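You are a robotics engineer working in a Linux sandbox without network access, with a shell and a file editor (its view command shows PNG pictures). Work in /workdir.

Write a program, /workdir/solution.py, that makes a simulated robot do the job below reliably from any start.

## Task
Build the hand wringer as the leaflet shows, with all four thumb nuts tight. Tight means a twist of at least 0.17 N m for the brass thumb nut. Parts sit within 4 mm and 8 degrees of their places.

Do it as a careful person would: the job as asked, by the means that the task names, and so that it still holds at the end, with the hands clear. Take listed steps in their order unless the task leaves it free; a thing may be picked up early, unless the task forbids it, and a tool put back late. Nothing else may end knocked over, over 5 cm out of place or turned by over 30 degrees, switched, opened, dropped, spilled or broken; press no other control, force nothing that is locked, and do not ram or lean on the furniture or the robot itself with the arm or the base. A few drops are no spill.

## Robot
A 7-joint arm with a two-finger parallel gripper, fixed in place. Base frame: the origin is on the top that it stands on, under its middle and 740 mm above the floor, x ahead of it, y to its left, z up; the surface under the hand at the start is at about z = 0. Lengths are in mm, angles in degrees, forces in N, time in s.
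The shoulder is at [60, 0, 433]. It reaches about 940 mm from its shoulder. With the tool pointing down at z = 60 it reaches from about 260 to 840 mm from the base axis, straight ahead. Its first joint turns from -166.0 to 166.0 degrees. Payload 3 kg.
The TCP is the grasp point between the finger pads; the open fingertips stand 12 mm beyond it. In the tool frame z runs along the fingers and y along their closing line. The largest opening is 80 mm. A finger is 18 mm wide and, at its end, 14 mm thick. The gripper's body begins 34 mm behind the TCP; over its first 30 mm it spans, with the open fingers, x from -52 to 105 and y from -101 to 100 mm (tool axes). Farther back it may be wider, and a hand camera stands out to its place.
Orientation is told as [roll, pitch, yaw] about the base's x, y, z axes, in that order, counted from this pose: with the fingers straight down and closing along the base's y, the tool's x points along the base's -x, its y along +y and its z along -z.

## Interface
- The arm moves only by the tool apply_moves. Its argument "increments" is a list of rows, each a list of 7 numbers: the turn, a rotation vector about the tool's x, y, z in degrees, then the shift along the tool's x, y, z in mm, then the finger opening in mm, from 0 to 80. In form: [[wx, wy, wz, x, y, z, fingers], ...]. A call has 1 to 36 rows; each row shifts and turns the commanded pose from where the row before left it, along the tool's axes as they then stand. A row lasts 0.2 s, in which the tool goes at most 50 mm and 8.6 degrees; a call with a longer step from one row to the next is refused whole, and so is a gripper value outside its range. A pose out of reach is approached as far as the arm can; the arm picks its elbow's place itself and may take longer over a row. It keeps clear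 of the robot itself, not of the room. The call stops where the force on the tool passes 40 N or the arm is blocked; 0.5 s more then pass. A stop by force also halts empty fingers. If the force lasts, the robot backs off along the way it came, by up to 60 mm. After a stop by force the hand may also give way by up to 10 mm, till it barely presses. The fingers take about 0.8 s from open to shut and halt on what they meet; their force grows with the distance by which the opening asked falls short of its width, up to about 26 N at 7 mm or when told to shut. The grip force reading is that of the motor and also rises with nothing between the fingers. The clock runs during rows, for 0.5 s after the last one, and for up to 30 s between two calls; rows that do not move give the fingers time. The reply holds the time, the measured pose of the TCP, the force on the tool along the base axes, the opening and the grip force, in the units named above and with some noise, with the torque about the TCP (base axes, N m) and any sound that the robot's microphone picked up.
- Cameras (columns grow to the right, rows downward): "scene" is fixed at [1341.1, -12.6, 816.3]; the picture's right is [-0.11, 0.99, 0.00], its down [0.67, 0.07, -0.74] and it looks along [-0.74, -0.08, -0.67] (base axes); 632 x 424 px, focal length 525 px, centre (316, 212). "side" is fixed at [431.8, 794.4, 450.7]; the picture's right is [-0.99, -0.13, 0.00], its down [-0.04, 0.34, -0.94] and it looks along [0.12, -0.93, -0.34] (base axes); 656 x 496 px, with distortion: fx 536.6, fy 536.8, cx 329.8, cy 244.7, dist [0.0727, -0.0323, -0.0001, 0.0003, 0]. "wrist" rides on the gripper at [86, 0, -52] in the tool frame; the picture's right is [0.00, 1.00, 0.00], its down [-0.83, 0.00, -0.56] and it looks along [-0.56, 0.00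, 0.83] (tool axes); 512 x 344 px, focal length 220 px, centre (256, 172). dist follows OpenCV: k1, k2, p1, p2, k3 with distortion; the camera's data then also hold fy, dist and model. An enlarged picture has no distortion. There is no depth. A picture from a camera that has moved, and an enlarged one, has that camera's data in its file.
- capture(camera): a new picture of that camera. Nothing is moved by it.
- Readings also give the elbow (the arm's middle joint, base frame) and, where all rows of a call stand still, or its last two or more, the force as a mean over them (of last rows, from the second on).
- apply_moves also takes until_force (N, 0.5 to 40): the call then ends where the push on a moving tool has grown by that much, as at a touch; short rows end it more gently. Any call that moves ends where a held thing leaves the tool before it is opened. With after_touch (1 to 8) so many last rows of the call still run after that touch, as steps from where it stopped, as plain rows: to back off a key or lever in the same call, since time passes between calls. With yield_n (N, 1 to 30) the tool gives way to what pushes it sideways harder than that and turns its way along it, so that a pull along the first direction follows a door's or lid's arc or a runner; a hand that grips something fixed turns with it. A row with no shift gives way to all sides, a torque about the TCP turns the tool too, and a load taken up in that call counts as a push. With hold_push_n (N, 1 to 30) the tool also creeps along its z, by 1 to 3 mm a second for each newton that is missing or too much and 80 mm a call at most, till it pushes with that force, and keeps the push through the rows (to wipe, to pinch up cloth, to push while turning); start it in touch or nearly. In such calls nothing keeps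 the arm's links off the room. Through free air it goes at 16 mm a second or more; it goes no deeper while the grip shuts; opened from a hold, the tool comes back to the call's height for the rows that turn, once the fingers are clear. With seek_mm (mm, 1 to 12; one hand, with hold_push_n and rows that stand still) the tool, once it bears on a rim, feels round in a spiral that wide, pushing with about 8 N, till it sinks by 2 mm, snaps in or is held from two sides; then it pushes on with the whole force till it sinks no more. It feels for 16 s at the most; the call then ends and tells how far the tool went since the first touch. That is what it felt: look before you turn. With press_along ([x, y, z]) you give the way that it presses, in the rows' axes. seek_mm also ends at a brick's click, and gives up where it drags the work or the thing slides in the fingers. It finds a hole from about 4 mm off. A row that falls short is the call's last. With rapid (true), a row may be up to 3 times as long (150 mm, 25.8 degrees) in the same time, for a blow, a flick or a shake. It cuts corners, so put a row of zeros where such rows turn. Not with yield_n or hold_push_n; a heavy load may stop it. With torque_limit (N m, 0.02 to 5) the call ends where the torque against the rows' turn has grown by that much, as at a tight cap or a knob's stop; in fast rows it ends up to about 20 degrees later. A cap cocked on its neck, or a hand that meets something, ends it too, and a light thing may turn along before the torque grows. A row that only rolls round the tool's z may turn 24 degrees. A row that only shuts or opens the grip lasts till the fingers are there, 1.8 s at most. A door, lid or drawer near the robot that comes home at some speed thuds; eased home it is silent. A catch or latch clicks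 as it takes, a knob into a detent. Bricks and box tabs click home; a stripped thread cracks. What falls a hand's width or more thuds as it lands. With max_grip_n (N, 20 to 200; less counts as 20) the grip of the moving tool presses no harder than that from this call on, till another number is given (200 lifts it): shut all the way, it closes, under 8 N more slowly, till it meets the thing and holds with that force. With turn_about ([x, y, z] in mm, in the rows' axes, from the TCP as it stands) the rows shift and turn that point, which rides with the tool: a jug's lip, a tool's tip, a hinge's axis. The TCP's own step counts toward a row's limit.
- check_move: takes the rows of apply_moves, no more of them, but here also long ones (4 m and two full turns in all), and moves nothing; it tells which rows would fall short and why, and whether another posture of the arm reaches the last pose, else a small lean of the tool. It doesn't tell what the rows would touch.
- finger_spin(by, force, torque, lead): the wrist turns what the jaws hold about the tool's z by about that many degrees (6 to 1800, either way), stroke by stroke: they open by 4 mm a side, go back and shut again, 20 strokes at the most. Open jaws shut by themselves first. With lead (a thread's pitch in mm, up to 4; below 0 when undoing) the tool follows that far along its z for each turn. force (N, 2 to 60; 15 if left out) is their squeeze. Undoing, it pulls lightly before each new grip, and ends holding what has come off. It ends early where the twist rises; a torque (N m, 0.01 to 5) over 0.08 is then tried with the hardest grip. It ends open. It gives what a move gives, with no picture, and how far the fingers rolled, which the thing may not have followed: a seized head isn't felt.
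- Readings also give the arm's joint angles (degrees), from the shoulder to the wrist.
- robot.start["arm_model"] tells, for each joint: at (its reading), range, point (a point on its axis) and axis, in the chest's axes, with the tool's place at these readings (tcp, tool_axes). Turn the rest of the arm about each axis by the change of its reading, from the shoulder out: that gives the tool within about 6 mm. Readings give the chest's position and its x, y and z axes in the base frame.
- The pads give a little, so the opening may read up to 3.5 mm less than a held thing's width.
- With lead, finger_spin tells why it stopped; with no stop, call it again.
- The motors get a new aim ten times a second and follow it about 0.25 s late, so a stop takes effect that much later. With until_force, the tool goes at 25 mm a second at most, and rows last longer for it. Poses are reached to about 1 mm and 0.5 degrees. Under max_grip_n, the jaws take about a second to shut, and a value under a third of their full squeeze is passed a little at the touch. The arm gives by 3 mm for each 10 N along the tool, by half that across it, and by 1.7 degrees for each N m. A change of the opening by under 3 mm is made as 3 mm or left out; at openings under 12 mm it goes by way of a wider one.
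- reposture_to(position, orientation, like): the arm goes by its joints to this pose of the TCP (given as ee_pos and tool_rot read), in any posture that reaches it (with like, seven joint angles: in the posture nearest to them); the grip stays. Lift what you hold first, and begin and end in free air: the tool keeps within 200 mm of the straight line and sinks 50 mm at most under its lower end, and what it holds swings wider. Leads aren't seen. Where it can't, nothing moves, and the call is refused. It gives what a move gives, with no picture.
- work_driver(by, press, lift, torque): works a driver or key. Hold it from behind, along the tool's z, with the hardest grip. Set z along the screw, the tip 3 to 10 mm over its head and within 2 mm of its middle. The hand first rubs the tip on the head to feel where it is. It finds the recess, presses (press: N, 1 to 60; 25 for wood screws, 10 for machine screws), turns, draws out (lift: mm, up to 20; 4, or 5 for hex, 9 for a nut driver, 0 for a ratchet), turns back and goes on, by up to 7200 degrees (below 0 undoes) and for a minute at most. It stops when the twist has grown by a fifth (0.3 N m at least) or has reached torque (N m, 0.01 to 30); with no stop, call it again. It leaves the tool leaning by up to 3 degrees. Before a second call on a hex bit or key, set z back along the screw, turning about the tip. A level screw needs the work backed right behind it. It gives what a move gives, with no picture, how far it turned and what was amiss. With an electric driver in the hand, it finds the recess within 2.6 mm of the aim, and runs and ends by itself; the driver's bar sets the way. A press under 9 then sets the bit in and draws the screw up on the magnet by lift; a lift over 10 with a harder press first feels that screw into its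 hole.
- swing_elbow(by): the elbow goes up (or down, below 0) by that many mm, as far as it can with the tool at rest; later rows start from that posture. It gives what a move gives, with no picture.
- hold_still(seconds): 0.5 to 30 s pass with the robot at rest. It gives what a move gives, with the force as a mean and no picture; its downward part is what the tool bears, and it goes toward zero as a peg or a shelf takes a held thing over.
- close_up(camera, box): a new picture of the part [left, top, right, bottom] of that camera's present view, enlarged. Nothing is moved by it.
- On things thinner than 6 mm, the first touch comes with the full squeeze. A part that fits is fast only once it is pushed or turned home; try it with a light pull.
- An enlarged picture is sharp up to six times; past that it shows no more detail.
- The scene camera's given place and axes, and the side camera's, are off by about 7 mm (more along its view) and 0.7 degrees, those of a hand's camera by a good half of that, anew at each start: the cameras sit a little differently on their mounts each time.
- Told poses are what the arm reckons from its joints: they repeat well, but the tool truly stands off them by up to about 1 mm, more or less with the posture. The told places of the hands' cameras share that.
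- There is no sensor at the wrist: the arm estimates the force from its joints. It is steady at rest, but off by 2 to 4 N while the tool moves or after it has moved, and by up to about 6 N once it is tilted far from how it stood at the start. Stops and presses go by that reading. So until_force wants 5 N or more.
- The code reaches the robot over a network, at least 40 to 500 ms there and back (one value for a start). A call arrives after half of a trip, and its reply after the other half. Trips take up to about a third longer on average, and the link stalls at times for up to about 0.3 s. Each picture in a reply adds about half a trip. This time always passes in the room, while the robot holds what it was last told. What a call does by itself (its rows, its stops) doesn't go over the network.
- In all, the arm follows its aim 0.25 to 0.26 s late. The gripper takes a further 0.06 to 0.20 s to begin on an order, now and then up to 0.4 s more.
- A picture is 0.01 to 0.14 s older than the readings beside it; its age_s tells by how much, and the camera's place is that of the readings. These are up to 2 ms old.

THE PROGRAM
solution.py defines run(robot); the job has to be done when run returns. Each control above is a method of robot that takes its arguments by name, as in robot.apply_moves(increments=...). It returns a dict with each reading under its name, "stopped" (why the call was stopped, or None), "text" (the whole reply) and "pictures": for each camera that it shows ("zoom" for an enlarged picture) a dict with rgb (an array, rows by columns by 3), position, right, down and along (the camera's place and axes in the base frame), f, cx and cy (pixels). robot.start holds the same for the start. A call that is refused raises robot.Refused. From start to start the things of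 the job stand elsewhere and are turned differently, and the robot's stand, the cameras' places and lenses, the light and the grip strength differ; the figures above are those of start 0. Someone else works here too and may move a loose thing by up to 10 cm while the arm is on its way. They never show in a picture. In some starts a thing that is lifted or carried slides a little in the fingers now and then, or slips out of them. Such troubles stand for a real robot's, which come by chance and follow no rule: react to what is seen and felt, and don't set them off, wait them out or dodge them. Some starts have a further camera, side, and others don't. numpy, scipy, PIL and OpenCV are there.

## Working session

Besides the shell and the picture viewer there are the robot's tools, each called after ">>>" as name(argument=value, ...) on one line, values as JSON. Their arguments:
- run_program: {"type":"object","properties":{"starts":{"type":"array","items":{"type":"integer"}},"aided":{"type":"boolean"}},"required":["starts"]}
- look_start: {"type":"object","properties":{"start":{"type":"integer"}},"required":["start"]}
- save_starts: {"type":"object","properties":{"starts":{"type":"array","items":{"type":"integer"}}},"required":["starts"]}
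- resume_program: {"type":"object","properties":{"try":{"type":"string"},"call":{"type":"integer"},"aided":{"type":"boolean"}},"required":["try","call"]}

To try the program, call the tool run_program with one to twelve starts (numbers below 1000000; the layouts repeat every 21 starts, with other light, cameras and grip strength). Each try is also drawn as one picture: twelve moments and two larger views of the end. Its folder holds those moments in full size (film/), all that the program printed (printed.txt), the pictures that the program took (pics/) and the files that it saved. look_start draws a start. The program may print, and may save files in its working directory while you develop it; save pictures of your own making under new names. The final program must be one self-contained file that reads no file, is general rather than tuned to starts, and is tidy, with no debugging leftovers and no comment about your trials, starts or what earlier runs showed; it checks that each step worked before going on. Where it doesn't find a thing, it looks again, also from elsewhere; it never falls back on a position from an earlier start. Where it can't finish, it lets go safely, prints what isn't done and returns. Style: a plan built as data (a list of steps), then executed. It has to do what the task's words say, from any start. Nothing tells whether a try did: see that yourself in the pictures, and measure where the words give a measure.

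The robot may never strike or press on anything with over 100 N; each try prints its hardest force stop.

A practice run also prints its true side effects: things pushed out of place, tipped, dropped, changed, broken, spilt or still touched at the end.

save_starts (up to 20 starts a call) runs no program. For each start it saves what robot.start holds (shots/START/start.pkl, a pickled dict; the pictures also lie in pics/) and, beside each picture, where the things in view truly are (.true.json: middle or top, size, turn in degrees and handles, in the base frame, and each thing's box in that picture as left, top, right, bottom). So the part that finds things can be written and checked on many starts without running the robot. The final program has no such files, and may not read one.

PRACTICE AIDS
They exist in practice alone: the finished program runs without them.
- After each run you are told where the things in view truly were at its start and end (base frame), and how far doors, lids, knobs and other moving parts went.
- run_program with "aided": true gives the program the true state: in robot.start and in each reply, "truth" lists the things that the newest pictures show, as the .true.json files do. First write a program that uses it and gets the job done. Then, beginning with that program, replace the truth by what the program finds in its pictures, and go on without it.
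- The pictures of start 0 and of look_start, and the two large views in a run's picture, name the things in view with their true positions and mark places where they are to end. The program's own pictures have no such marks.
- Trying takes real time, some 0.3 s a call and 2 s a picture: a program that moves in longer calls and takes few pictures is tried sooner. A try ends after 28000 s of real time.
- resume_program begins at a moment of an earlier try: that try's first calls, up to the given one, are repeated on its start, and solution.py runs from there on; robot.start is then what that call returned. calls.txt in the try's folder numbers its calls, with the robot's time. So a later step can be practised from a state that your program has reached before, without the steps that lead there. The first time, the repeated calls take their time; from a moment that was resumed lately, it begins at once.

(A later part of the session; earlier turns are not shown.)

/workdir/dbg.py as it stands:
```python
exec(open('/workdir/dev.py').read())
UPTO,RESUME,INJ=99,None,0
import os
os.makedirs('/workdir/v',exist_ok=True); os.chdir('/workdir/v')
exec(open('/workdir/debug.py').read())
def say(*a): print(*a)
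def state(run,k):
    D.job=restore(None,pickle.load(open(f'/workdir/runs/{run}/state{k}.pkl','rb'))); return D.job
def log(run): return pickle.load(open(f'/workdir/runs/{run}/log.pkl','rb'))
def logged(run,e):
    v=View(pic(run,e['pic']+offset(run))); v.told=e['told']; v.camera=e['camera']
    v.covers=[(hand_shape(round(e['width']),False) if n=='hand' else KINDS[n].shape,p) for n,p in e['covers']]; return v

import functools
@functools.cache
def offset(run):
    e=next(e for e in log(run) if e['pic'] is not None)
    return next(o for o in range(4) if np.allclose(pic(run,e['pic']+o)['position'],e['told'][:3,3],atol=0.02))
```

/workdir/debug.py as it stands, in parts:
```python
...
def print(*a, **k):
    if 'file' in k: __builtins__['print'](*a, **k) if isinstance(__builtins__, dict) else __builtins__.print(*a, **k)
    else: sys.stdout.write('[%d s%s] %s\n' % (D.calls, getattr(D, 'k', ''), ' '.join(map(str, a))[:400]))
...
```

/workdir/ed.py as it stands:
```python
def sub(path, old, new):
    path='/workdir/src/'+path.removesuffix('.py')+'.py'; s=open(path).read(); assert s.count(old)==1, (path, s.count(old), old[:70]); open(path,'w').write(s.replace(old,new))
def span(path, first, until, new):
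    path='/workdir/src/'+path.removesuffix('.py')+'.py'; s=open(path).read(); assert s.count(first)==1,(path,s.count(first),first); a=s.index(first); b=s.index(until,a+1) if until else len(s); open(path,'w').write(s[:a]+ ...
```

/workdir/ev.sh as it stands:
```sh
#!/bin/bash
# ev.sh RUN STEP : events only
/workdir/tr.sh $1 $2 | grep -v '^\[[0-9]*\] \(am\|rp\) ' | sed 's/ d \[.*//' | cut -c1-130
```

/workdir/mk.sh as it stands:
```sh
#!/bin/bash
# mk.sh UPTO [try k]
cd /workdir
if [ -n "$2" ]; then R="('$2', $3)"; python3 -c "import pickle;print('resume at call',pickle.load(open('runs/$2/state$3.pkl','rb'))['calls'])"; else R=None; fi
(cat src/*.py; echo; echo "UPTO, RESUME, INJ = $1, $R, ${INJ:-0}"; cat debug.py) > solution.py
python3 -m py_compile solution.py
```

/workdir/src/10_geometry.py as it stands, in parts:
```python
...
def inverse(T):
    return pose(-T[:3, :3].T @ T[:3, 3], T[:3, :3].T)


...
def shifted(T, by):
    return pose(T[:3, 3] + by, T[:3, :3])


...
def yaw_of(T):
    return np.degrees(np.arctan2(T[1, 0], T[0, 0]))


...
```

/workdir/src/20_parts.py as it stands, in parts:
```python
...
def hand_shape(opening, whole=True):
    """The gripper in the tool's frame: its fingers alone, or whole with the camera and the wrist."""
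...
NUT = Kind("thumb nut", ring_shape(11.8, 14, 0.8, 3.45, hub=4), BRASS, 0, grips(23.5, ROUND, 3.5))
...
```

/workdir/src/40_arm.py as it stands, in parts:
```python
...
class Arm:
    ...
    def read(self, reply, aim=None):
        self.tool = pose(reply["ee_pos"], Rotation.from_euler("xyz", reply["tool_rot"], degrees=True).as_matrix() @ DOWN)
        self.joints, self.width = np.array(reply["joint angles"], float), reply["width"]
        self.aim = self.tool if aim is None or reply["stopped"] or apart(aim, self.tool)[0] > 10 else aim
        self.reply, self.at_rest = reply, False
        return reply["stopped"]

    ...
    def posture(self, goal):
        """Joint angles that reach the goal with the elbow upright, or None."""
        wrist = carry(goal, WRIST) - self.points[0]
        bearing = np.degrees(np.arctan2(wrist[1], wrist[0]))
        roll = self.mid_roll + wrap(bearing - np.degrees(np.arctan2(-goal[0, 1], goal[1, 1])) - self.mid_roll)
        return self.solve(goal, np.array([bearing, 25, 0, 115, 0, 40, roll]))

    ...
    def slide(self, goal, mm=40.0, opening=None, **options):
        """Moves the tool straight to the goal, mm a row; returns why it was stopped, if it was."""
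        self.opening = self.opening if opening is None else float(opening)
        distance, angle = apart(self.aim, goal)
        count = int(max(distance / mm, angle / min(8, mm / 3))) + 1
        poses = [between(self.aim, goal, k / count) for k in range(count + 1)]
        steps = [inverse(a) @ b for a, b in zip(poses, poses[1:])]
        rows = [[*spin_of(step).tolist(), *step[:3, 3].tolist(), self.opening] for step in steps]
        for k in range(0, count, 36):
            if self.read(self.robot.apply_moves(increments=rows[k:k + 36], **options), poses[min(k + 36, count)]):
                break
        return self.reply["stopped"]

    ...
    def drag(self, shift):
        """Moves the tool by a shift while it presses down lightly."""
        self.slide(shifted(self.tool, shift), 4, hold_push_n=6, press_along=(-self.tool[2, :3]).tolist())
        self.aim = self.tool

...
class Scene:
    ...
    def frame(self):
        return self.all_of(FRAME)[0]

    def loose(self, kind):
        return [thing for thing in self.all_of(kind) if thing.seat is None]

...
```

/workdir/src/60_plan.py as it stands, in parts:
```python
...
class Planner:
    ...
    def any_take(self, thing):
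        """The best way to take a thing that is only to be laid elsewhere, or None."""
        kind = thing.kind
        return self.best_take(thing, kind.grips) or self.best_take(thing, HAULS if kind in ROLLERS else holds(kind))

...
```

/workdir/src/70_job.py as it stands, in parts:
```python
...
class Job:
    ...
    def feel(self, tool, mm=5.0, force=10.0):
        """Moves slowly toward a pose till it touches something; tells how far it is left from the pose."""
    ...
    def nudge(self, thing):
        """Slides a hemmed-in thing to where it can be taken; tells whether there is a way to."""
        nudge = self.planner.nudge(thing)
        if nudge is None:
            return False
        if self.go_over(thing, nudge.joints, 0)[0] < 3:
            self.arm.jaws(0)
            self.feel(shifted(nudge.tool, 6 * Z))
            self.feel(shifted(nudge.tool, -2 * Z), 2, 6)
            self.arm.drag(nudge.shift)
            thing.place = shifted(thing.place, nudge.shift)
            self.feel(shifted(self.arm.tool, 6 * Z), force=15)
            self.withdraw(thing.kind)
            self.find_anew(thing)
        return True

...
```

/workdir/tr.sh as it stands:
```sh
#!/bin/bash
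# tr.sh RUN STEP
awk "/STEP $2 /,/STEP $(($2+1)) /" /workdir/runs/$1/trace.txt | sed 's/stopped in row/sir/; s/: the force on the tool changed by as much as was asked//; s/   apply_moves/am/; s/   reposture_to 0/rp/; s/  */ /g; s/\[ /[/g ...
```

```bash
cd /workdir; sed -n 288,307p src/40_arm.py; sed -n 1,85p src/50_eyes.py
```

```text
                return [joints] if room(joints) > 14 else None
            return self.climb(joints, height, room) if arm.forward(joints)[0][2, 3] < height - 20 else None

        def swing_is_free(a, b, sag):
            floor = min(arm.forward(a)[0][2, 3], arm.forward(b)[0][2, 3]) - sag
            count = int(np.abs((b - a) * (1, 1, 1, 1, 0.6, 0.6, 0.4)).max() / 1.5) + 2
            ends = np.array([room(a), room(b)])
            for share in sorted(np.arange(1, count) / count, key=lambda s: abs(s - 0.5)):
                joints = a + share * (b - a)
                wanted = min(22, (ends - 2 + count * np.array([share, 1 - share])).min())
                if arm.forward(joints)[0][2, 3] < floor or arm.height(joints) > HEADROOM + 4 or room(joints) < wanted:
                    return False
            return True

        pairs = sorted(itertools.product((0, 215, 290, 370), repeat=2), key=lambda pair: (max(pair), sum(pair)))
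        for sag, heights in itertools.product((40, 120), pairs):
            up, down = column(0, heights[0]), column(1, heights[1])
            if up and down and swing_is_free(up[-1], down[-1], sag):
                return up[1:], down[::-1]
        return None


# ---------------------------------------------------------------- finding things

FOUND = 0.4  # the score from which a fit counts
LIKELY = 0.3  # the same, for a thing that is known to be there
SURE = 0.55  # the same, for a thing that may be anywhere
CERTAIN = 0.65  # the same, for a thing that is taken as found on the strength of one picture
LYING = (3, 3, 0.7, 0.2, 0.2, 5)  # how far a thing that lies flat may be off its guessed place, in mm and degrees
SEATED = (2, 2, 3, 2, 2, 3)
HELD = (0.7, 0.4, 0.4, 0.5, 0.7, 0.7)
SLID = (3, 0.4, 3, 0.7, 5, 0.7)


def blobs(mask):
    """The pixels of each patch of a mask, the largest first."""
    count, labels = cv2.connectedComponents(cv2.morphologyEx(mask.astype(np.uint8), cv2.MORPH_OPEN, np.ones((3, 3))))
    return sorted((np.argwhere(labels == k)[:, ::-1] for k in range(1, count)), key=len, reverse=True)


def fits(shape, views, guesses, shifts, step, sigma, pivot=np.eye(4), count=5):
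    """Scores and places of a shape that lies at one of the guesses, moved by one of the shifts.

    sigma tells how it may then still move, about pivot in its own frame. Further views may be a little off the first.
    """
    def to_camera(x, k):
        return shifted(intos[k] @ guess @ pivot @ twist(x) @ back, np.r_[x[4 + 2 * k:6 + 2 * k], 0] if k else 0)

    intos, back = [inverse(view.camera) for view in views], inverse(pivot)
    yield 0.0, guesses[0]
    for guess in search(shape, views, guesses, shifts, step, count):
        x, share = adjust(shape, views, to_camera, np.r_[sigma, [0.5, 0.5] * (len(views) - 1)], 2.5 * step)
        place = guess @ pivot @ twist(x) @ back
        core = carry(place, shape.core)
        colours = np.concatenate([view.at(view.fill, core[view.shows(core)]) for view in views])
        yield share * min(1.0, 0.5 + (colours.mean() if len(colours) else 0.5)), place


def best_fit(shape, view, *arguments):
    return max(fits(shape, [view], *arguments), key=lambda fit: fit[0])


def fit_lying(kind, view, place, spread, turn, sigma=LYING):
    """Fits a thing that has kept its tilt, up to spread mm and turn degrees off the place."""
    step, upright = max(1.0, kind.size / 70, spread / 20), abs(place[2, 2]) > 0.99
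    turns = grid([min(turn, kind.period / 2) if upright else turn], np.degrees(3 * step / kind.size))[:, 0]
    guesses = [turned(place, angle * Z, carry(place, kind.shape.middle)) for angle in turns]
    return best_fit(kind.shape, view, guesses, grid((spread, spread, 0), step), step, sigma, pose(turn=place[:3, :3].T))


def carve(kind, views, point, scene):
    """Where the room is that a kind's colour takes up near a point in all the views, and its longest direction; or None."""
    reach, votes = 0.6 * kind.size + 15, []
    points = point + grid((reach, reach, max(36, 0.6 * reach)), max(1.5, kind.size / 60))
    points = points[(points[:, 2] > 0) & (sum(view.at(view.fill, points) > 0.5 for view in views) > 1)]
    for view in views:
        known = view.at(scene.look_alikes(view, kind), points) | ~view.shows(points)
        votes.append(np.where(known, 0.1, view.at(view.fill, points) + 0.03))
    weights = np.prod(votes, 0)
    if (weights > 0.05).sum() < 10:
        return None
    for _ in range(5):
        near = weights * np.exp(-(np.linalg.norm(points - point, axis=1) / (0.7 * kind.size)) ** 4)
        point = np.average(points, 0, near)
    return point, np.linalg.eigh(np.cov(points.T, aweights=near))[1][:, -1]


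def fit_tumbled(kind, views, point, axis, scene):
    """Fits a thing that lies in any attitude at about this point, or along this axis if it is long."""
    def doubt(place):
        """The toll for a place in which the thing would float, stick in another or be hidden for the most part."""
        misfit = max(scene.gap(shape, place), -scene.gap(shape, place, scene.strewn() + scene.riders()))
        shown = max(view.shows(carry(place, shape.core)).mean() for view in views)
        return 0.06 * np.clip(misfit - 1, 0, 4) + max(0, 0.6 - shown)

    def best(guesses):
        sigma = (4, 4, 4, 10 if kind.flip else 0.01, 10, 10 if kind.period else 0.01)
        return max(((score - doubt(place), place) for score, place in fits(shape, views, guesses, shifts, step, sigma, pivot, 14)),
                   key=lambda fit: fit[0])

    shape, step, pivot = kind.shape, max(1.5, kind.size / 50), pose(kind.shape.middle)
    if kind.size > 100:
        ends = np.degrees([(np.arctan2(a * axis[1], a * axis[0]), -np.arcsin(a * axis[2])) for a in SIDES])
        turns = [spin(yaw * Z) @ spin(tilt * Y) @ spin(roll * X) for end in ends[:1 + (kind.period == 360)]
                 for yaw, tilt in end + grid((3, 3), 3) for roll in grid([min(kind.flip / 2, 90)], 22.5)[:, 0]]
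```

```bash
cd /workdir; ./ev.sh 062_start121 12 | grep -v ' fit ' | cut -c1-140 | head -70; cat runs/062_start121/printed.txt | cut -c1-200 | tail -30
```

```text
[552] STEP 12 thumb nut at (112, -25) real 990
[562] SETBACK the thumb nut has slipped out of the jaws
[576] examine 173 thumb nut 3 score 0.78 [517.9 -193.1 7.8] up [0.01 -0.01 -1. ] 4s
[576] truth brass thumb nut [517.0, -194.0, 7.0] tilt 180
[602] examine 175 thumb nut 3 score 0.78 [494.8 -162.5 7.4] up [0.01 -0. -1. ] 4s
[632] examine 180 thumb nut 3 score 0.83 [455.8 -120.8 11.8] up [-0. 1. 0.] 3s
[632] truth brass thumb nut [456.0, -121.0, 12.0] tilt 90
[661] examine 183 thumb nut 3 score 0.80 [463.4 -108.3 12.2] up [-0. 1. 0.] 2s
[661] truth brass thumb nut [463.0, -109.0, 12.0] tilt 90
[675] examine 186 feed board 3 score 0.54 [661.4 -185.9 8.1] up [0.02 0.07 1. ] 3s
[675] truth feed board [666.0, -191.0, 5.0] tilt 0
[696] examine 187 feed board 3 score 0.20 [667.6 -522.9 17.6] up [0.01 0.73 0.69] 3s
[714] examine 188 feed board 3 score 0.42 [660.4 -184.7 5.4] up [0.01 0.02 1. ] 3s
[714] truth feed board [666.0, -191.0, 5.0] tilt 0
[747] examine 189 feed board 3 score 0.03 [682.3 -511.2 21.9] up [-0.06 0.93 0.36] 3s
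[758] SETBACK the thumb nut has slipped out of the jaws
[771] examine 191 thumb nut 3 score 0.07 [546.5 -284.8 8.9] up [-0. 0.89 0.46] 3s
[780] examine 192 feed board 3 score 0.75 [666.1 -190.7 5.6] up [0. 0.01 1. ] 3s
[780] truth feed board [666.0, -191.0, 5.0] tilt 0
[795] examine 193 thumb nut 3 score 0.10 [546.1 -284.1 9. ] up [-0. 0.89 0.45] 3s
[804] examine 194 thumb nut 3 score 0.10 [534.4 -343.6 59.6] up [-0.02 0.89 -0.45] 5s
[814] examine 195 thumb nut 3 score 0.27 [628.7 -531.8 30.6] up [-0. 1. -0.09] 4s
[837] examine 196 thumb nut 3 score 0.27 [639.5 -545.3 34. ] up [-0. 1. 0.02] 4s
[849] examine 197 thumb nut 3 score 0.32 [624.4 -534.9 20.8] up [0.01 0.88 -0.47] 3s
[858] examine thumb nut nothing at [689.31 -501.29 19.48]
[867] examine 198 thumb nut 3 score 0.14 [636.2 -530. 17.7] up [0.02 0.89 -0.46] 3s
[876] examine 199 thumb nut 3 score 0.22 [640.5 -558.5 20.3] up [0.02 0.89 -0.46] 2s
[897] SETBACK the camera can't be brought there
[897] examine thumb nut nothing at [104.88 169.23 6.01]
[913] examine 200 thumb nut 3 score 0.30 [726.4 -427.8 12.4] up [0.02 0.89 -0.46] 2s
[922] examine 201 thumb nut 3 score 0.29 [743.1 -462.2 20.9] up [0. 1. -0.05] 3s
[953] examine 202 thumb nut 3 score 0.29 [780. -515.7 24.6] up [-0. 1. 0.05] 3s
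[977] examine 203 thumb nut 3 score 0.23 [664.6 -592.2 25. ] up [-0. 1. -0.04] 2s
[1008] examine 204 thumb nut 3 score 0.29 [500.4 -310.4 65.1] up [0. 1. -0.07] 4s
[1025] SETBACK the camera can't be brought there
[1025] examine 205 thumb nut 2 score 0.28 [659.2 -580.8 34.4] up [0. 1. 0.04] 2s
[1054] examine 206 thumb nut 3 score -0.01 [657.2 -304.4 53.7] up [0.03 -0.03 1. ] 3s
[1077] examine 207 thumb nut 3 score 0.28 [746.2 -466.2 17.9] up [0. 1. -0.01] 3s
[1107] inspect thumb nut [0.76 0.22 0.35]
[1127] twist True 0.0 0.11 g 23.0
[1136] inspect thumb nut [0.78 0.25 0.26]
[1136] STEP 13 thumb nut at (-112, 25) real 1946
[73 s0] Setback: the drip tray has slipped out of the jaws.
[124 s1] Setback: the lower block has slipped out of the jaws.
[179 s2] Setback: the lower block has slipped out of the jaws.
[562 s12] Setback: the thumb nut has slipped out of the jaws.
[758 s12] Setback: the thumb nut has slipped out of the jaws.
[1380 s13] Setback: the thumb nut has slipped out of the jaws.
[1835 s13] Setback: the thumb nut has slipped out of the jaws.
[2024 s14] Setback: the arm can't get at the thumb nut.
[2199 s14] Setback: the arm can't get at the thumb nut.
[2330 s14] Setback: the arm can't get at the thumb nut.
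[2543 s14] Setback: the arm can't get at the thumb nut.
[2774 s14] Setback: the arm can't get at the thumb nut.
[2822 s14] Setback: the arm can't get at the thumb nut.
[3058 s14] Setback: the arm can't get at the thumb nut.
[3092 s14] Setback: the arm can't get at the thumb nut.
[3340 s14] Setback: the arm can't get at the thumb nut.
[3372 s14] Setback: the arm can't get at the thumb nut.
[3372 s14] GAVE UP
[3373 s14] calls 3373 real 4736
```

```bash
cd /workdir; for c in 562 758 1380 1835; do echo == $c; grep -v ' fit ' runs/062_start121/trace.txt | grep -B6 "^\[$c\] SETBACK" | sed 's/stopped in row/sir/; s/: the force on the tool changed by as much as was asked//; s/   apply_moves/am/; s/   reposture_to 0/rp/; s/  */ /g; s/\[ /[/g' | cut -c1-175; done; grep -h calibrate runs/062_start121/trace.txt; ./ev.sh 062_start121 13 | grep -v ' fit ' | cut -c1-110 | head -80
```

```text
== 562
[555] am 12 t1068 [333.7 -169.1 81. ] [0.1 0.2 90.1] F [-1.4 2. 0.3] w 36.1 g 0.0 q [-31 26 -1 163 -2 -9 -120] 
[558] am 3 t1072 [333.2 -169.9 54.5] [0.1 0.2 90.1] F [-2.8 2.2 0. ] w 36.1 g 0.0 q [-31 33 -1 160 -2 -13 -120] 
[559] am 8 10.0 t1074 [332.9 -169.6 15.7] [0.1 0.2 90.2] F [-1.6 1.2 0.3] w 36.1 g 0.1 q [-31 42 -2 156 -2 -18 -120] 
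[560] am 1 t1076 [332.8 -169.6 15.8] [0.1 0.2 90.1] F [-1.6 1.3 0.5] w 23.2 g 22.7 q [-31 42 -2 156 -2 -18 -120] 
[561] am 7 25 t1078 [332.6 -169.5 45. ] [0.1 0.2 90.2] F [-1.2 2.3 -1.6] w 23.2 g 23.6 q [-31 35 -2 159 -3 -14 -119] 
[562] am 12 t1080 [332. -169.3 142.9] [0.1 0.2 90.1] F [-2.1 1.4 -0.7] w 0.0 g 17.0 q [-29 10 -2 168 2 2 -124] sir 7: the held thing left the tool 
[562] SETBACK the thumb nut has slipped out of the jaws
== 758
[753] am 8 10.0 t1456 [465.9 -106.1 18. ] [-0.1 50.8 45. ] F [0.6 1.1 3.8] w 35.9 g 0.1 q [1 51 -3 116 -38 59 -13] 
[754] am 1 t1458 [466. -105.9 18.2] [-0.1 50.8 45. ] F [0.8 1. 3.8] w 22.8 g 23.0 q [1 51 -3 116 -38 59 -13] 
[755] am 7 25 t1460 [465.9 -106. 48.6] [-0.2 50.8 45. ] F [-0.2 0.1 2.1] w 22.8 g 22.6 q [1 46 -3 119 -38 61 -14] 
[756] rp t1466 [480. -119.8 215.1] [0.3 -28.9 -180. ] F [0.2 2.6 1. ] w 22.8 g 23.0 q [-16 17 2 129 -8 63 -188] 
[757] am 15 t1470 [479.1 -120.1 46.8] [0.3 -28.9 180. ] F [-0.4 1.5 1.9] w 22.8 g 22.7 q [-15 41 0 123 -11 45 -185] 
[758] am 10 7 t1472 [479.4 -120. 29.7] [0.3 -28.9 180. ] F [-0.2 0.9 1.5] w 9.4 g 23.1 q [-15 44 0 121 -11 43 -184] sir 9: the held thing left the tool 
[758] SETBACK the thumb nut has slipped out of the jaws
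== 1380
[1373] am 12 t2669 [305.4 -215.5 80.5] [-0.2 0.1 0.2] F [-0.4 0.5 -1.4] w 33.8 g 0.1 q [-41 26 1 162 3 -9 -44] 
[1376] am 3 t2672 [305.2 -216. 54.5] [-0.1 0.1 0.2] F [0.2 1.5 -1.2] w 33.8 g 0.1 q [-41 33 1 160 2 -12 -44] 
[1377] am 8 10.0 t2675 [305.5 -216.2 15.5] [-0.1 0.1 0.2] F [-1.1 1. -0.4] w 33.8 g 0.0 q [-42 42 1 155 2 -17 -43] 
[1378] am 1 t2676 [305.4 -216.1 15.6] [-0.2 0.1 0.2] F [-1.1 1. -0.4] w 22.8 g 22.6 q [-42 42 1 155 2 -17 -43] 
[1379] am 7 25 t2678 [305.5 -216. 45.6] [-0.2 0.1 0.2] F [-0.6 1.8 -1.6] w 23.2 g 0.0 q [-41 35 0 159 2 -14 -43] 
[1380] am 12 t2679 [305.1 -215.9 48.7] [-0.2 0.1 0.2] F [-0.9 1.7 -1.9] w 0.0 g 17.9 q [-41 34 0 159 2 -13 -43] sir 1: the held thing left the tool 
[1380] SETBACK the thumb nut has slipped out of the jaws
== 1835
[1828] am 12 t3545 [297.8 -192.1 80.4] [0.1 14.9 -14.9] F [0.1 1.8 -1.8] w 35.9 g 0.1 q [-36 24 -4 158 -20 13 -5] 
[1831] am 3 t3548 [292.3 -190.2 55.6] [0.1 14.9 -15. ] F [0.7 1. -2.3] w 35.9 g 0.1 q [-34 29 -6 157 -21 8 -4] 
[1832] am 8 10.0 t3550 [281.7 -187.5 17.8] [0.1 14.9 -14.9] F [0. 1. -1.5] w 35.9 g 0.0 q [-32 38 -9 154 -22 2 -3] 
[1833] am 1 t3552 [281.8 -187.4 17.9] [0.1 14.9 -14.9] F [0.2 1.2 -1.3] w 23.1 g 23.6 q [-32 38 -9 154 -22 2 -3] 
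[1834] am 7 25 t3554 [282.2 -187.4 48.8] [0.1 14.9 -14.9] F [0.1 1.6 -3.7] w 23.1 g 23.1 q [-33 31 -8 157 -21 6 -4] 
[1835] am 12 t3557 [282.5 -187.9 158.6] [0.1 14.8 -14.9] F [-0.2 2.8 -1.9] w 0.0 g 18.3 q [-38 4 -2 165 -14 25 -11] sir 8: the held thing left the tool 
[1835] SETBACK the thumb nut has slipped out of the jaws
[21] calibrate 7 share 0.73 mount [-1.53  0.52 -1.3 ] [0.21 0.04 0.22] frame [ 496.46 -331.82    0.  ] 135.50430584534305
[1136] STEP 13 thumb nut at (-112, 25) real 1946
[1148] examine 220 thumb nut 3 score 0.22 [638.4 -534.6 41.5] up [0. 1. -0.04] 3s
[1157] examine 221 thumb nut 3 score 0.27 [640.2 -556.3 23.4] up [0.03 0.88 -0.48] 3s
[1163] SETBACK the camera can't be brought there
[1163] examine 222 thumb nut 2 score 0.33 [784.2 -503.7 24.8] up [0. 1. 0.05] 2s
[1175] examine 223 thumb nut 3 score 0.23 [605.4 -499.1 20.7] up [-0. 1. -0.04] 3s
[1184] examine 224 thumb nut 3 score 0.34 [723.7 -421.7 12.9] up [-0.02 0.83 0.56] 2s
[1196] examine 225 thumb nut 3 score 0.25 [546.2 -282.9 11.6] up [0. 0.9 -0.44] 4s
[1211] examine 226 thumb nut 3 score 0.19 [504.8 -307.3 73. ] up [-0. 0.89 -0.46] 4s
[1220] examine 227 thumb nut 3 score 0.07 [670.2 -354.3 12.6] up [-0.03 0.56 -0.83] 3s
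[1229] examine 228 thumb nut 3 score 0.11 [660.2 -357.4 10.5] up [-0. 1. 0.03] 3s
[1238] examine 229 thumb nut 3 score 0.28 [721.3 -420.9 11.7] up [-0. 1. 0.05] 3s
[1247] examine 230 thumb nut 3 score 0.30 [745.8 -458.6 11.4] up [0. 1. -0.07] 2s
[1259] examine 231 thumb nut 3 score 0.30 [784.3 -509. 26.3] up [0. 1. 0.01] 3s
[1271] examine 232 thumb nut 3 score 0.24 [740.9 -455.2 20.3] up [-0. 1. 0.01] 2s
[1286] examine 233 thumb nut 3 score 0.22 [537.7 -340.9 71. ] up [-0. 0.87 0.5 ] 4s
[1296] examine 234 thumb nut 3 score 0.25 [668.4 -590.6 25. ] up [0. 1. -0.03] 2s
[1341] SETBACK the camera can't be brought there
[1341] examine thumb nut nothing at [73.69 -257.97 261.38]
[1341] SETBACK the camera can't be brought there
[1355] examine 235 thumb nut 3 score 0.27 [638.6 -539.8 31.8] up [0. 1. 0.05] 3s
[1364] examine thumb nut nothing at [692.52 -495.97 17.8 ]
[1380] SETBACK the thumb nut has slipped out of the jaws
[1394] examine 237 thumb nut 3 score 0.75 [302.4 -250.2 7.4] up [0.01 -0. -1. ] 3s
[1407] examine 239 thumb nut 3 score 0.20 [543.1 -285.3 10. ] up [-0. 0.9 0.43] 4s
[1417] examine 240 thumb nut 3 score 0.37 [723.5 -421.4 9.3] up [-0.02 0.83 0.56] 2s
[1429] examine thumb nut nothing at [680.5 -509.24 20.99]
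[1438] examine 241 thumb nut 3 score 0.25 [753.5 -474. 21.3] up [-0. 1. 0.06] 2s
[1450] examine 242 thumb nut 3 score 0.29 [753.2 -463. 31.6] up [0.01 0.86 -0.51] 3s
[1465] examine thumb nut nothing at [685.6 -188.84 17.8 ]
[1483] examine 243 thumb nut 3 score 0.25 [603.7 -495.5 15.5] up [0. 1. 0.07] 3s
[1498] examine 244 thumb nut 3 score 0.13 [507. -310.8 19.9] up [0. 1. -0.04] 4s
[1511] examine 245 thumb nut 3 score 0.24 [632.4 -532.1 29.6] up [-0. 1. 0.05] 3s
[1526] examine 246 thumb nut 3 score 0.27 [749.4 -465.4 19.4] up [0. 1. 0.02] 3s
[1549] SETBACK the camera can't be brought there
[1549] examine thumb nut nothing at [132.91 -316.04 230.95]
[1577] examine 248 thumb nut 3 score 0.74 [261.6 -206. 7.3] up [0.01 -0. -1. ] 2s
[1590] examine 250 thumb nut 3 score 0.14 [629.2 -191.2 13. ] up [0.01 0.92 0.4 ] 2s
[1610] examine 253 feed board 3 score 0.22 [682.5 -507.4 16. ] up [-0.01 0.71 0.7 ] 3s
[1619] examine 254 thumb nut 3 score 0.30 [755.8 -470.1 26.2] up [0. 1. 0.04] 3s
[1639] SETBACK the camera can't be brought there
[1639] examine thumb nut nothing at [133.8 -316.47 231.59]
[1658] SETBACK the camera can't be brought there
[1658] examine thumb nut nothing at [116.4 -310.43 255.91]
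[1680] SETBACK the camera can't be brought there
[1680] examine thumb nut nothing at [78.84 -266.19 255.43]
[1692] examine 255 thumb nut 3 score 0.24 [543.1 -285.6 10.1] up [-0. 0.9 0.43] 4s
[1701] examine 256 feed board 3 score 0.18 [645.2 -171.1 7.3] up [0. -0.04 1. ] 2s
[1711] examine 257 thumb nut 3 score 0.42 [724.9 -415.4 12.1] up [0. 1. 0.02] 2s
[1723] examine feed board nothing at [535.6 15.88 9.25]
[1732] examine 258 feed board 3 score 0.28 [647.7 -171.1 6.8] up [0.04 0.05 1. ] 2s
[1741] examine feed board nothing at [277.74 273.46 6.7 ]
[1750] examine 259 feed board 3 score 0.53 [666.4 -191.7 5. ] up [0.02 0.02 1. ] 2s
[1750] truth feed board [666.0, -191.0, 5.0] tilt 0
[1768] examine 260 feed board 3 score 0.16 [665.6 -518.5 21.3] up [-0.03 -0.78 0.63] 3s
[1786] examine 261 feed board 3 score 0.87 [666.2 -191.1 6. ] up [-0. 0.03 1. ] 2s
[1786] truth feed board [666.0, -191.0, 5.0] tilt 0
[1821] SETBACK the camera can't be brought there
[1821] examine 263 thumb nut 2 score 0.84 [281.9 -187.8 7.7] up [0. 0.02 1. ] 1s
[1821] truth brass thumb nut [281.0, -189.0, 7.0] tilt 0
[1835] SETBACK the thumb nut has slipped out of the jaws
[1848] examine 266 thumb nut 3 score 0.82 [361.3 63.8 7.2] up [0. -0.01 -1. ] 2s
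[1848] truth brass thumb nut [361.0, 63.0, 7.0] tilt 180
[1883] examine 268 thumb nut 3 score 0.85 [365.4 44.3 12.4] up [-0. 1. 0.] 2s
[1883] truth brass thumb nut [365.0, 44.0, 12.0] tilt 90
[1910] examine 271 thumb nut 3 score 0.82 [342.8 51. 11.9] up [-0. 1. 0.] 2s
[1910] truth brass thumb nut [342.0, 50.0, 12.0] tilt 90
[1951] examine 274 thumb nut 3 score 0.84 [355.9 38.8 7.3] up [0. 0. 1.] 2s
[1951] truth brass thumb nut [355.0, 38.0, 7.0] tilt 0
[1983] inspect thumb nut [0.77 0.14 0.25]
[2003] twist False -0.03 -0.11 g 23.1
[2009] twist False -0.06 -0.08 g 23.0
[2015] twist True -0.07 -0.03 g 22.7
[2024] inspect thumb nut [0.83 0.18 0.32]
[2024] STEP 14 thumb nut at (112, 25) real 3019
```

```bash
cd /workdir; cat sl.py; python3 sl.py 62 2>&1 | tail -30
```

```text
import re,glob,collections,numpy as np,sys
seen=set();starts=collections.defaultdict(int)
for f in sorted(glob.glob('runs/0[3-9]*_*/trace.txt')):
    if int(f[5:8])<int(sys.argv[1]): continue
    L=open(f).read().split('\n'); fr=None; inj=False; out=[]; grab=None
    for i,l in enumerate(L):
        m=re.search(r'fit \d+ frame .* at \[\s*(\S+)\s+(\S+)',l)
        if m: fr=np.array([float(m[1]),float(m[2])])
        m=re.search(r'(apply_moves|reposture_to) (\d+) (\S*) t(\d+) \[\s*(\S+)\s+(\S+)\s+([^\s\]]+)',l)
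        if m:
            last=(m[1][0],int(m[4]),np.array([float(m[k]) for k in (5,6,7)]))
            if m[3]=='25': grab=last
        if 'INJECT' in l: inj=True
        m=re.search('SETBACK the (.*) has slipped',l)
        if m:
            if not inj and grab and fr is not None: out.append('%s %s dt%d z%d f%d%s'%(m[1].split()[-1][:5],last[0],last[1]-grab[1],last[2][2],np.linalg.norm(last[2][:2]-fr),'!'*int(np.linalg.norm(last[2][:2]-fr)<140 and last[2][2]>100)))
            inj=False
    if out: print(f[5:-10],' | '.join(out))
062_start114 block a dt3 z197 f319 | block a dt2 z169 f242 | nut a dt1 z51 f258 | nut a dt1 z116 f260 | board a dt3 z167 f188
062_start118 tray a dt7 z232 f14! | yoke a dt3 z202 f247 | board a dt3 z164 f137! | board a dt0 z45 f222
062_start121 tray a dt0 z36 f478 | block a dt0 z44 f353 | block a dt1 z82 f352 | nut a dt2 z142 f231 | nut a dt12 z29 f212 | nut a dt1 z48 f223 | nut a dt3 z158 f257
```

```bash
cd /workdir; export OMP_NUM_THREADS=1 OPENBLAS_NUM_THREADS=1; ls runs/062_start122/*.pkl | xargs -n1 basename | tr '\n' ' '; cat > q7.py <<'E'
exec(open('/workdir/dbg.py').read())
for k in (0,1,3,14):
    job=state('062_start122',k); sc=job.scene; F=sc.frame.place
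    print(k,'frame',F[:3,3],yaw_of(F))
    for t in sc.loose(NUT):
        p=(inverse(F)@t.place)[:3,3]
        print('  nut',t.place[:3,3],p, 'take', bool(job.planner.any_take(t)))
        if abs(p[0]-145)<15 and abs(p[1]-60)<20:
            res=[]
            for g in NUT.grips:
                tool=t.place@g.tool; hand=hand_shape(round(g.width+5))
                gap=sc.gap(hand,tool,[t],table=False)
                if gap>0: res.append((round(gap,1),g.pitch,round(yaw_of(inverse(F)@tool)), job.arm.posture(tool) is not None))
            print(sorted(res)[::-1][:12])
E
python3 q7.py
```

```text
exam046_105.pkl exam073_228.pkl exam074_237.pkl exam074_246.pkl exam075_253.pkl exam196_756.pkl exam204_784.pkl exam211_809.pkl exam213_833.pkl exam221_861.pkl exam223_885.pkl exam231_913.pkl exam238_938.pkl exam245_963.pkl exam252_988.pkl exam259_1013.pkl exam266_1038.pkl log.pkl state0.pkl state1.pkl state10.pkl state11.pkl state12.pkl state13.pkl state14.pkl state2.pkl state3.pkl state4.pkl state5.pkl state6.pkl state7.pkl state8.pkl state9.pkl stateR1013.pkl stateR1038.pkl stateR105.pkl stateR383.pkl stateR734.pkl stateR760.pkl stateR784.pkl stateR809.pkl stateR837.pkl stateR861.pkl stateR889.pkl stateR913.pkl stateR938.pkl stateR963.pkl stateR988.pkl truths.pkl [25 s] 0 frame [ 478.46 -264.53    0.  ] 131.21044707525087
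[172 s] 1 frame [ 478.46 -264.49    0.09] 131.2175490402812
[172 s]   nut [486.     8.41   0.  ] [ 200.32 -185.49   -0.37] take True
[172 s]   nut [ 318.04 -125.37    0.  ] [210.35  28.99  -0.11] take True
[172 s]   nut [182.04 -61.95   0.  ] [347.67  89.51  -0.06] take True
[172 s]   nut [ 337.65 -194.92    0.  ] [145.11  60.07  -0.05] take False
[172 s] [(np.float32(3.9), 47, -176, False), (np.float32(3.7), 52, -176, False), (np.float32(3.6), 40, -176, False), (np.float32(2.4), 30, -176, False), (np.float32(0.8), 40, 169, False), (np.float32(0.4), 15, -176, False), (np.float32(0.4), -15, 4, False), (np.float32(0.2), 52, -161, False), (np.float32(0.2), 30, 169, False)]
[282 s] 3 frame [ 478.34 -264.49   -0.16] 131.25319214837307
[282 s]   nut [486.04   8.71   0.  ] [ 200.31 -185.93   -0.15] take True
[282 s]   nut [ 318.04 -125.37    0.  ] [210.29  28.78  -0.04] take True
[282 s]   nut [ 337.65 -194.92    0.  ] [145.07  59.9    0.04] take False
[282 s] [(np.float32(3.9), 47, -176, False), (np.float32(3.7), 52, -176, False), (np.float32(3.7), 40, -176, False), (np.float32(2.4), 30, -176, False), (np.float32(0.9), 40, 169, False), (np.float32(0.4), 15, -176, False), (np.float32(0.4), -15, 4, False), (np.float32(0.3), 30, 169, False), (np.float32(0.2), 52, -161, False)]
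[282 s]   nut [181.91 -61.98   0.  ] [347.71  89.33  -0.15] take True
[734 s] 14 frame [ 478.08 -264.63    0.43] 131.22701399807835
[734 s]   nut [ 337.65 -194.92    0.  ] [144.98  59.67  -0.5 ] take False
[734 s] []
```

```bash
cd /workdir; ./tr.sh 062_start122 14 | awk -F'[][]' '$2>=735 && $2<=748 || $2>=762 && $2<=775 || $2>=786 && $2<=797' | grep -v ' fit ' | cut -c1-150; ./ev.sh 062_start122 14 | grep -v ' fit ' | head -30
```

```text
[735] am 1 t1359 [536.7 -335.9 215.8] [-0.1 20.1 82.5] F [3.1 -0.2 -0.8] w 0.0 g 28.3 q [-32 23 -2 124 -38 29 -83] 
[736] rp t1363 [320.3 -215. 215.4] [-0.1 20. -135.1] F [1.4 0.4 -0.3] w 0.0 g 27.5 q [-40 -6 -2 164 46 28 51] 
[737] am 11 t1366 [321.2 -214.6 89.5] [0. 20. -134.9] F [1.7 1.2 1.2] w 0.0 g 28.2 q [-41 24 3 151 83 19 15] 
[740] am 1 t1368 [321. -214.7 89.7] [-0.1 20. -134.9] F [1.6 1.2 1.1] w 0.0 g 27.7 q [-41 24 3 152 83 19 15] 
[741] am 12 10.0 t1371 [336.3 -199.1 35.6] [-0.1 20. -134.9] F [2.7 0.7 0.6] w 0.0 g 27.8 q [-41 36 7 143 98 16 2] 
[742] am 4 6 t1372 [336.6 -199.6 28.4] [0. 20. -134.9] F [1.6 0.3 1.8] w 0.0 g 27.5 q [-41 37 6 142 99 16 0] 
[743] am 10 t1375 [305.4 -225.4 14.9] [-0.1 20. -134.9] F [2.3 0.2 -0.3] w 0.0 g 27.7 q [-44 39 3 142 97 18 -4] 
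[744] am 2 15 t1376 [306. -225.9 20.8] [0. 20. -134.8] F [1.5 -0.4 -0.3] w 0.0 g 27.5 q [-44 38 3 142 96 18 -2] 
[745] am 4 15 t1377 [301.6 -230.8 39.1] [-0.1 20. -134.9] F [1.9 1. -1.2] w 0.0 g 27.8 q [-44 34 2 145 91 19 2] 
[746] am 3 t1378 [291.4 -241.8 81. ] [-0.1 20. -134.9] F [1.5 0.9 -1.4] w 0.0 g 27.6 q [-44 25 -1 151 80 21 11] 
[747] am 9 t1381 [290.9 -241.7 214.7] [-0.1 20. -134.9] F [1.4 0.9 -0.9] w 0.0 g 27.7 q [-41 -6 -9 164 40 30 48] 
[748] rp t1387 [336.2 -247.4 148.1] [0. -0.3 138.1] F [0.2 0.2 -0.1] w 0.0 g 28.1 q [-42 12 0 160 0 8 -180] 
[764] inspect thumb nut [0.09 2.6 0.48]
[765] rp t1441 [410.4 -182.5 223.1] [0. 20.2 28.9] F [1.1 -1.5 -0.6] w 0.0 g 27.9 q [-25 4 2 148 -24 43 -33] 
[768] inspect thumb nut [0.13 2.69 1.84]
[769] rp t1445 [370.5 -171.9 223.5] [0.2 20.3 119.1] F [4.1 -0.4 -0.4] w 0.0 g 27.7 q [-32 -5 -6 165 -80 8 -79] 
[772] inspect thumb nut [0.16 2.81 0.32]
[773] rp t1450 [280.9 -136.9 276.8] [-0.1 20. -32.1] F [1. 0.4 -0.8] w 0.0 g 27.8 q [-30 -24 -2 166 -1 58 1] 
[786] rp t1499 [400.6 -222.7 222.3] [-0.1 19.9 -61.1] F [-0.1 1.3 0.4] w 0.0 g 28.2 q [-35 8 -1 142 11 49 17] 
[789] inspect thumb nut [0.09 2.83 0.52]
[790] rp t1503 [410.5 -182.4 222.8] [0.3 19.9 29. ] F [1.5 -0.8 -0.7] w 0.0 g 28.0 q [-28 4 4 148 -23 43 -33] 
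[793] inspect thumb nut [0.14 2.94 0.56]
[794] rp t1507 [370.8 -171.9 223.3] [-0.3 20. 118.9] F [3.1 -1.9 -0.5] w 0.0 g 28.1 q [-34 -5 -5 165 -79 8 -80] 
[797] inspect thumb nut [0.16 4.71 0.28]
[734] STEP 14 thumb nut at (112, 25) real 1324
[734] in_the_way None
[756] examine 196 thumb nut 3 score 0.79 [338.1 -194.6 8. ] up [0.01 0.01 1. ] 3s
[756] truth brass thumb nut [338.0, -195.0, 7.0] tilt 0
[760] in_the_way None
[760] SETBACK the arm can't get at the thumb nut
[764] inspect thumb nut [0.09 2.6 0.48]
[768] inspect thumb nut [0.13 2.69 1.84]
[772] inspect thumb nut [0.16 2.81 0.32]
[784] examine 204 thumb nut 3 score 0.81 [337.9 -194.7 7.9] up [0. 0.01 1. ] 3s
[784] truth brass thumb nut [338.0, -195.0, 7.0] tilt 0
[784] in_the_way None
[784] SETBACK the arm can't get at the thumb nut
[789] inspect thumb nut [0.09 2.83 0.52]
[793] inspect thumb nut [0.14 2.94 0.56]
[797] inspect thumb nut [0.16 4.71 0.28]
[809] examine 211 thumb nut 3 score 0.81 [338. -194.7 7.9] up [0.01 0.02 1. ] 4s
[809] truth brass thumb nut [338.0, -195.0, 7.0] tilt 0
[809] in_the_way None
[833] examine 213 thumb nut 3 score 0.83 [337.8 -194.9 8.1] up [-0. 0. 1.] 3s
[833] truth brass thumb nut [339.0, -195.0, 7.0] tilt 0
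[837] in_the_way None
[837] SETBACK the arm can't get at the thumb nut
[841] inspect thumb nut [0.09 2.84 0.8 ]
[845] inspect thumb nut [0.14 2.31 1.78]
[849] inspect thumb nut [0.16 3.85 0.15]
[861] examine 221 thumb nut 3 score 0.80 [337.9 -194.7 7.7] up [0.01 0.01 1. ] 4s
[861] truth brass thumb nut [339.0, -195.0, 7.0] tilt 0
[861] in_the_way None
[885] examine 223 thumb nut 3 score 0.66 [339.3 -194.6 12. ] up [0. -0. -1.] 3s
```

```bash
cd /workdir; cp -r src src_bak11; cat > /tmp/e.py <<'E'
import sys; sys.path.insert(0,'/workdir')
from ed import *
sub('70_job',"self.feel(shifted(nudge.tool, -2 * Z), 2, 6)","self.feel(shifted(nudge.tool, -6 * Z), 1, 6)")
sub('40_arm',"4, hold_push_n=6, press_along","3, hold_push_n=10, press_along")
E
python3 /tmp/e.py; ./mk.sh 15 062_start122 14
```

```text
resume at call 734
```

>>> resume_program(try="062_start122", call=734, aided=true)

```text
start 122: the program ran to its end; ended at 2006 s after 252 calls; force stops 2, the hardest at 40 N; side effects: none; picture: runs/063_start122/film.png
truly, at the start (base frame, mm): wringer frame middle [479.0, -265.0, 75.0], turned 131.0 degrees; drip tray middle [213.0, 130.0, 7.0], turned -139.0 degrees; crank roller middle [739.0, -436.0, 40.0], turned -106.0 degrees; top roller middle [678.0, -389.0, 40.0], turned -106.0 degrees; lower block middle [439.0, -25.0, 7.0], turned 112.0 degrees; upper block middle [411.0, -91.0, 11.0], turned 134.0 degrees; rubber buffer middle [390.0, 167.0, 8.0], turned 174.0 degrees; cheek yoke middle [291.0, 13.0, 5.0], turned -136.0 degrees; feed board middle [645.0, -118.0, 5.0], turned 140.0 degrees; lower block middle [461.0, 46.0, 7.0], turned 144.0 degrees; upper block middle [363.0, 6.0, 11.0], turned 134.0 degrees; rubber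 buffer middle [362.0, 120.0, 8.0], turned 131.0 degrees; cheek yoke middle [341.0, -62.0, 5.0], turned -134.0 degrees; feed board middle [607.0, -178.0, 5.0], turned 138.0 degrees; brass thumb nut middle [330.0, -178.0, 7.0], turned 135.0 degrees; brass thumb nut middle [182.0, -62.0, 7.0], turned 106.0 degrees
truly, at the end (base frame, mm): wringer frame middle [479.0, -265.0, 75.0], turned 131.0 degrees; drip tray middle [478.0, -265.0, 17.0], turned -48.0 degrees; crank roller middle [459.0, -243.0, 46.0], turned 131.0 degrees; top roller middle [478.0, -265.0, 82.0], turned -49.0 degrees; lower block middle [553.0, -349.0, 27.0], turned 131.0 degrees; upper block middle [404.0, -181.0, 105.0], turned 131.0 degrees; rubber buffer middle [552.0, -349.0, 115.0], turned 40.0 degrees; cheek yoke middle [405.0, -180.0, 130.0], turned -49.0 degrees; feed board middle [645.0, -118.0, 5.0], turned 140.0 degrees; lower block middle [405.0, -180.0, 27.0], turned 131.0 degrees; upper block middle [552.0, -349.0, 105.0], turned 131.0 degrees; rubber buffer middle [404.0, -180.0, 115.0], turned 66.0 degrees; cheek yoke middle [552.0, -349.0, 130.0], turned -49.0 degrees; feed board middle [607.0, -178.0, 5.0], turned 138.0 degrees; brass thumb nut middle [341.0, -193.0, 7.0], turned -36.0 degrees; brass thumb nut middle [534.0, -366.0, 142.0], turned 60.0 degrees
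[761 s14] Setback: the arm can't get at the thumb nut.
[785 s14] Setback: the arm can't get at the thumb nut.
[810 s14] Setback: the arm can't get at the thumb nut.
[835 s14] Setback: the arm can't get at the thumb nut.
[860 s14] Setback: the arm can't get at the thumb nut.
[885 s14] Setback: the arm can't get at the thumb nut.
[910 s14] Setback: the arm can't get at the thumb nut.
[935 s14] Setback: the arm can't get at the thumb nut.
[960 s14] Setback: the arm can't get at the thumb nut.
[985 s14] Setback: the arm can't get at the thumb nut.
[985 s14] GAVE UP
[986 s14] calls 986 real 1022
```

```bash
cd /workdir; ./tr.sh 063_start122 14 | awk -F'[][]' '$2>=740 && $2<=749 || $2>=775 && $2<=800' | grep -v ' fit ' | cut -c1-190; ./ev.sh 063_start122 14 | grep -v ' fit ' | grep -v inspect | head -30
```

```text
[740] am 1 t1371 [320.8 -214.8 89.9] [0.2 19.9 -134.8] F [1. 1. 0.3] w 0.0 g 27.9 q [-41 24 3 152 84 19 14] 
[741] am 12 10.0 t1374 [336. -199.5 35.1] [0.2 19.9 -134.8] F [1. 0.2 -0.7] w 0.0 g 27.6 q [-41 36 6 143 98 16 1] 
[742] am 12 6 t1377 [336.8 -199.6 28.6] [0.2 19.9 -134.8] F [0.7 1.1 4.1] w 0.0 g 28.1 q [-41 37 6 142 100 16 0] sir 9 
[743] am 7 6 t1378 [336.4 -199.5 28.6] [-0.2 20. -134.9] F [1.3 1.6 0.4] w 0.0 g 28.1 q [-41 37 6 142 98 16 1] sir 4 
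[744] am 14 t1380 [330.9 -203.4 26. ] [-0.2 20.1 -134.9] F [1.3 1. -0.7] w 0.0 g 0.0 q [-41 38 6 142 98 17 0] sir 4: the force on the tool passed its limit at 40 N (the readin
[745] am 2 15 t1381 [331.1 -203.5 32.2] [-0.2 20.1 -134.9] F [0.8 0.7 -1.3] w 0.0 g 0.1 q [-41 36 6 143 97 17 1] 
[746] am 5 15 t1382 [326.4 -208.4 51.7] [-0.2 20.1 -134.9] F [1.3 0.1 -1.6] w 0.0 g 0.0 q [-42 32 5 146 92 17 5] 
[747] am 4 t1384 [315.6 -219.1 93.7] [-0.2 20.1 -134.9] F [1.6 0.8 0.1] w 0.0 g 0.0 q [-41 23 2 152 81 19 16] 
[748] am 9 t1386 [315. -218.8 214.6] [-0.2 20.1 -134.9] F [1.6 -0.8 -1.5] w 0.0 g 0.0 q [-39 -6 -4 164 45 29 50] 
[749] rp t1393 [336.5 -247.1 147.7] [-0.1 -0.2 138. ] F [1.6 0. 0.1] w 0.0 g 0.0 q [-43 12 1 160 -1 8 -179] 
[777] rp t1460 [318.7 -226.8 150. ] [0.2 -0.1 55.5] F [1.7 0. 0. ] w 0.0 g 0.0 q [-41 10 0 164 1 6 -97] 
[780] rp t1464 [341.4 -193.5 203.2] [0.2 20. -34.6] F [0.4 -1.7 0. ] w 0.0 g 0.2 q [-28 3 -6 153 1 44 0] 
[783] rp t1471 [397. -233.7 190.8] [0.1 0. 145.3] F [0.8 0.9 0.9] w 0.0 g 0.0 q [-39 7 4 154 -2 18 -179] 
[785] examine 9 thumb nut 3 score 0.79 [340.5 -193. 7.9] up [0.01 0.01 1. ] 3s
[785] truth brass thumb nut [341.0, -193.0, 7.0] tilt 0
[785] in_the_way None
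[785] SETBACK the arm can't get at the thumb nut
[786] am 5 15 t1504 [397.4 -233.8 215.4] [0.1 0. 145.2] F [1.3 0.7 -0.5] w 0.0 g 0.0 q [-39 3 4 154 -1 23 -179] 
[787] rp t1507 [385.7 -167.9 223. ] [0.1 20.2 88.9] F [2.8 -2.3 -0.5] w 0.0 g 0.1 q [-26 -4 -2 162 -56 22 -65] 
[790] inspect thumb nut [0.19 1.99 0.66]
[791] rp t1511 [414.9 -197.2 222.7] [0. 20. -1.4] F [1.5 -0.8 -0.2] w 0.0 g 0.0 q [-24 7 -2 142 -11 49 -17] 
[794] inspect thumb nut [0.15 2.63 0.2 ]
[795] rp t1515 [385.9 -225.9 222.9] [0. 20. -91.5] F [2. 1.1 -0.4] w 0.0 g 0.2 q [-30 4 -9 148 24 43 32] 
[798] inspect thumb nut [0.16 11.78 0.22]
[799] rp t1519 [280.3 -136.1 277.1] [0.3 19.9 -31.7] F [1.3 -0.7 -0.9] w 0.0 g 0.0 q [-31 -24 -1 166 0 58 0] 
[734] STEP 14 thumb nut at (112, 25) real 0
[734] in_the_way None
[757] examine 1 thumb nut 3 score 0.80 [340.6 -193.1 7.6] up [0.01 0.01 1. ] 3s
[757] truth brass thumb nut [341.0, -193.0, 7.0] tilt 0
[761] in_the_way None
[761] SETBACK the arm can't get at the thumb nut
[785] examine 9 thumb nut 3 score 0.79 [340.5 -193. 7.9] up [0.01 0.01 1. ] 3s
[785] truth brass thumb nut [341.0, -193.0, 7.0] tilt 0
[785] in_the_way None
[785] SETBACK the arm can't get at the thumb nut
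[810] examine 16 thumb nut 3 score 0.82 [340.7 -193.2 8. ] up [0.01 0.02 1. ] 4s
[810] truth brass thumb nut [341.0, -193.0, 7.0] tilt 0
[810] in_the_way None
[810] SETBACK the arm can't get at the thumb nut
[835] examine 23 thumb nut 3 score 0.82 [340.7 -193.3 8. ] up [0. 0.01 1. ] 4s
[835] truth brass thumb nut [341.0, -193.0, 7.0] tilt 0
[835] in_the_way None
[835] SETBACK the arm can't get at the thumb nut
[860] examine 30 thumb nut 3 score 0.82 [340.3 -193.2 7.9] up [0. 0.01 1. ] 4s
[860] truth brass thumb nut [341.0, -193.0, 7.0] tilt 0
[860] in_the_way None
[860] SETBACK the arm can't get at the thumb nut
[885] examine 37 thumb nut 3 score 0.82 [340.6 -193.1 7.8] up [0. 0.01 1. ] 4s
[885] truth brass thumb nut [341.0, -193.0, 7.0] tilt 0
[885] in_the_way None
[885] SETBACK the arm can't get at the thumb nut
[910] examine 44 thumb nut 3 score 0.81 [340.4 -192.9 7.9] up [0.01 0.02 1. ] 3s
[910] truth brass thumb nut [341.0, -193.0, 7.0] tilt 0
[910] in_the_way None
[910] SETBACK the arm can't get at the thumb nut
```

```bash
cd /workdir; grep -l "in_the_way None" runs/*/trace.txt | tr '\n' ' '; grep "^\[744\]" runs/063_start122/trace.txt | cut -c1-600; grep -n "^74[0-9]" runs/063_start122/calls.txt | cut -c1-300 | head
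```

```text
runs/054_start50/trace.txt runs/062_start117/trace.txt runs/062_start118/trace.txt runs/062_start121/trace.txt runs/062_start122/trace.txt runs/063_start122/trace.txt [744]    apply_moves 14  t1380 [ 330.9 -203.4   26. ] [  -0.2   20.1 -134.9] F [ 1.3  1.  -0.7] w 0.0 g 0.0 q [-41  38   6 142  98  17   0] stopped in row 4: the force on the tool passed its limit at 40 N (the readings are from after the stop)  
740:740 1371.2 s apply_moves
741:741 1374.3 s apply_moves
742:742 1376.8 s apply_moves
743:743 1378.3 s apply_moves
744:744 1379.7 s apply_moves
745:745 1380.7 s apply_moves
746:746 1382.3 s apply_moves
747:747 1383.7 s apply_moves
748:748 1386.4 s apply_moves
749:749 1392.6 s reposture_to
```

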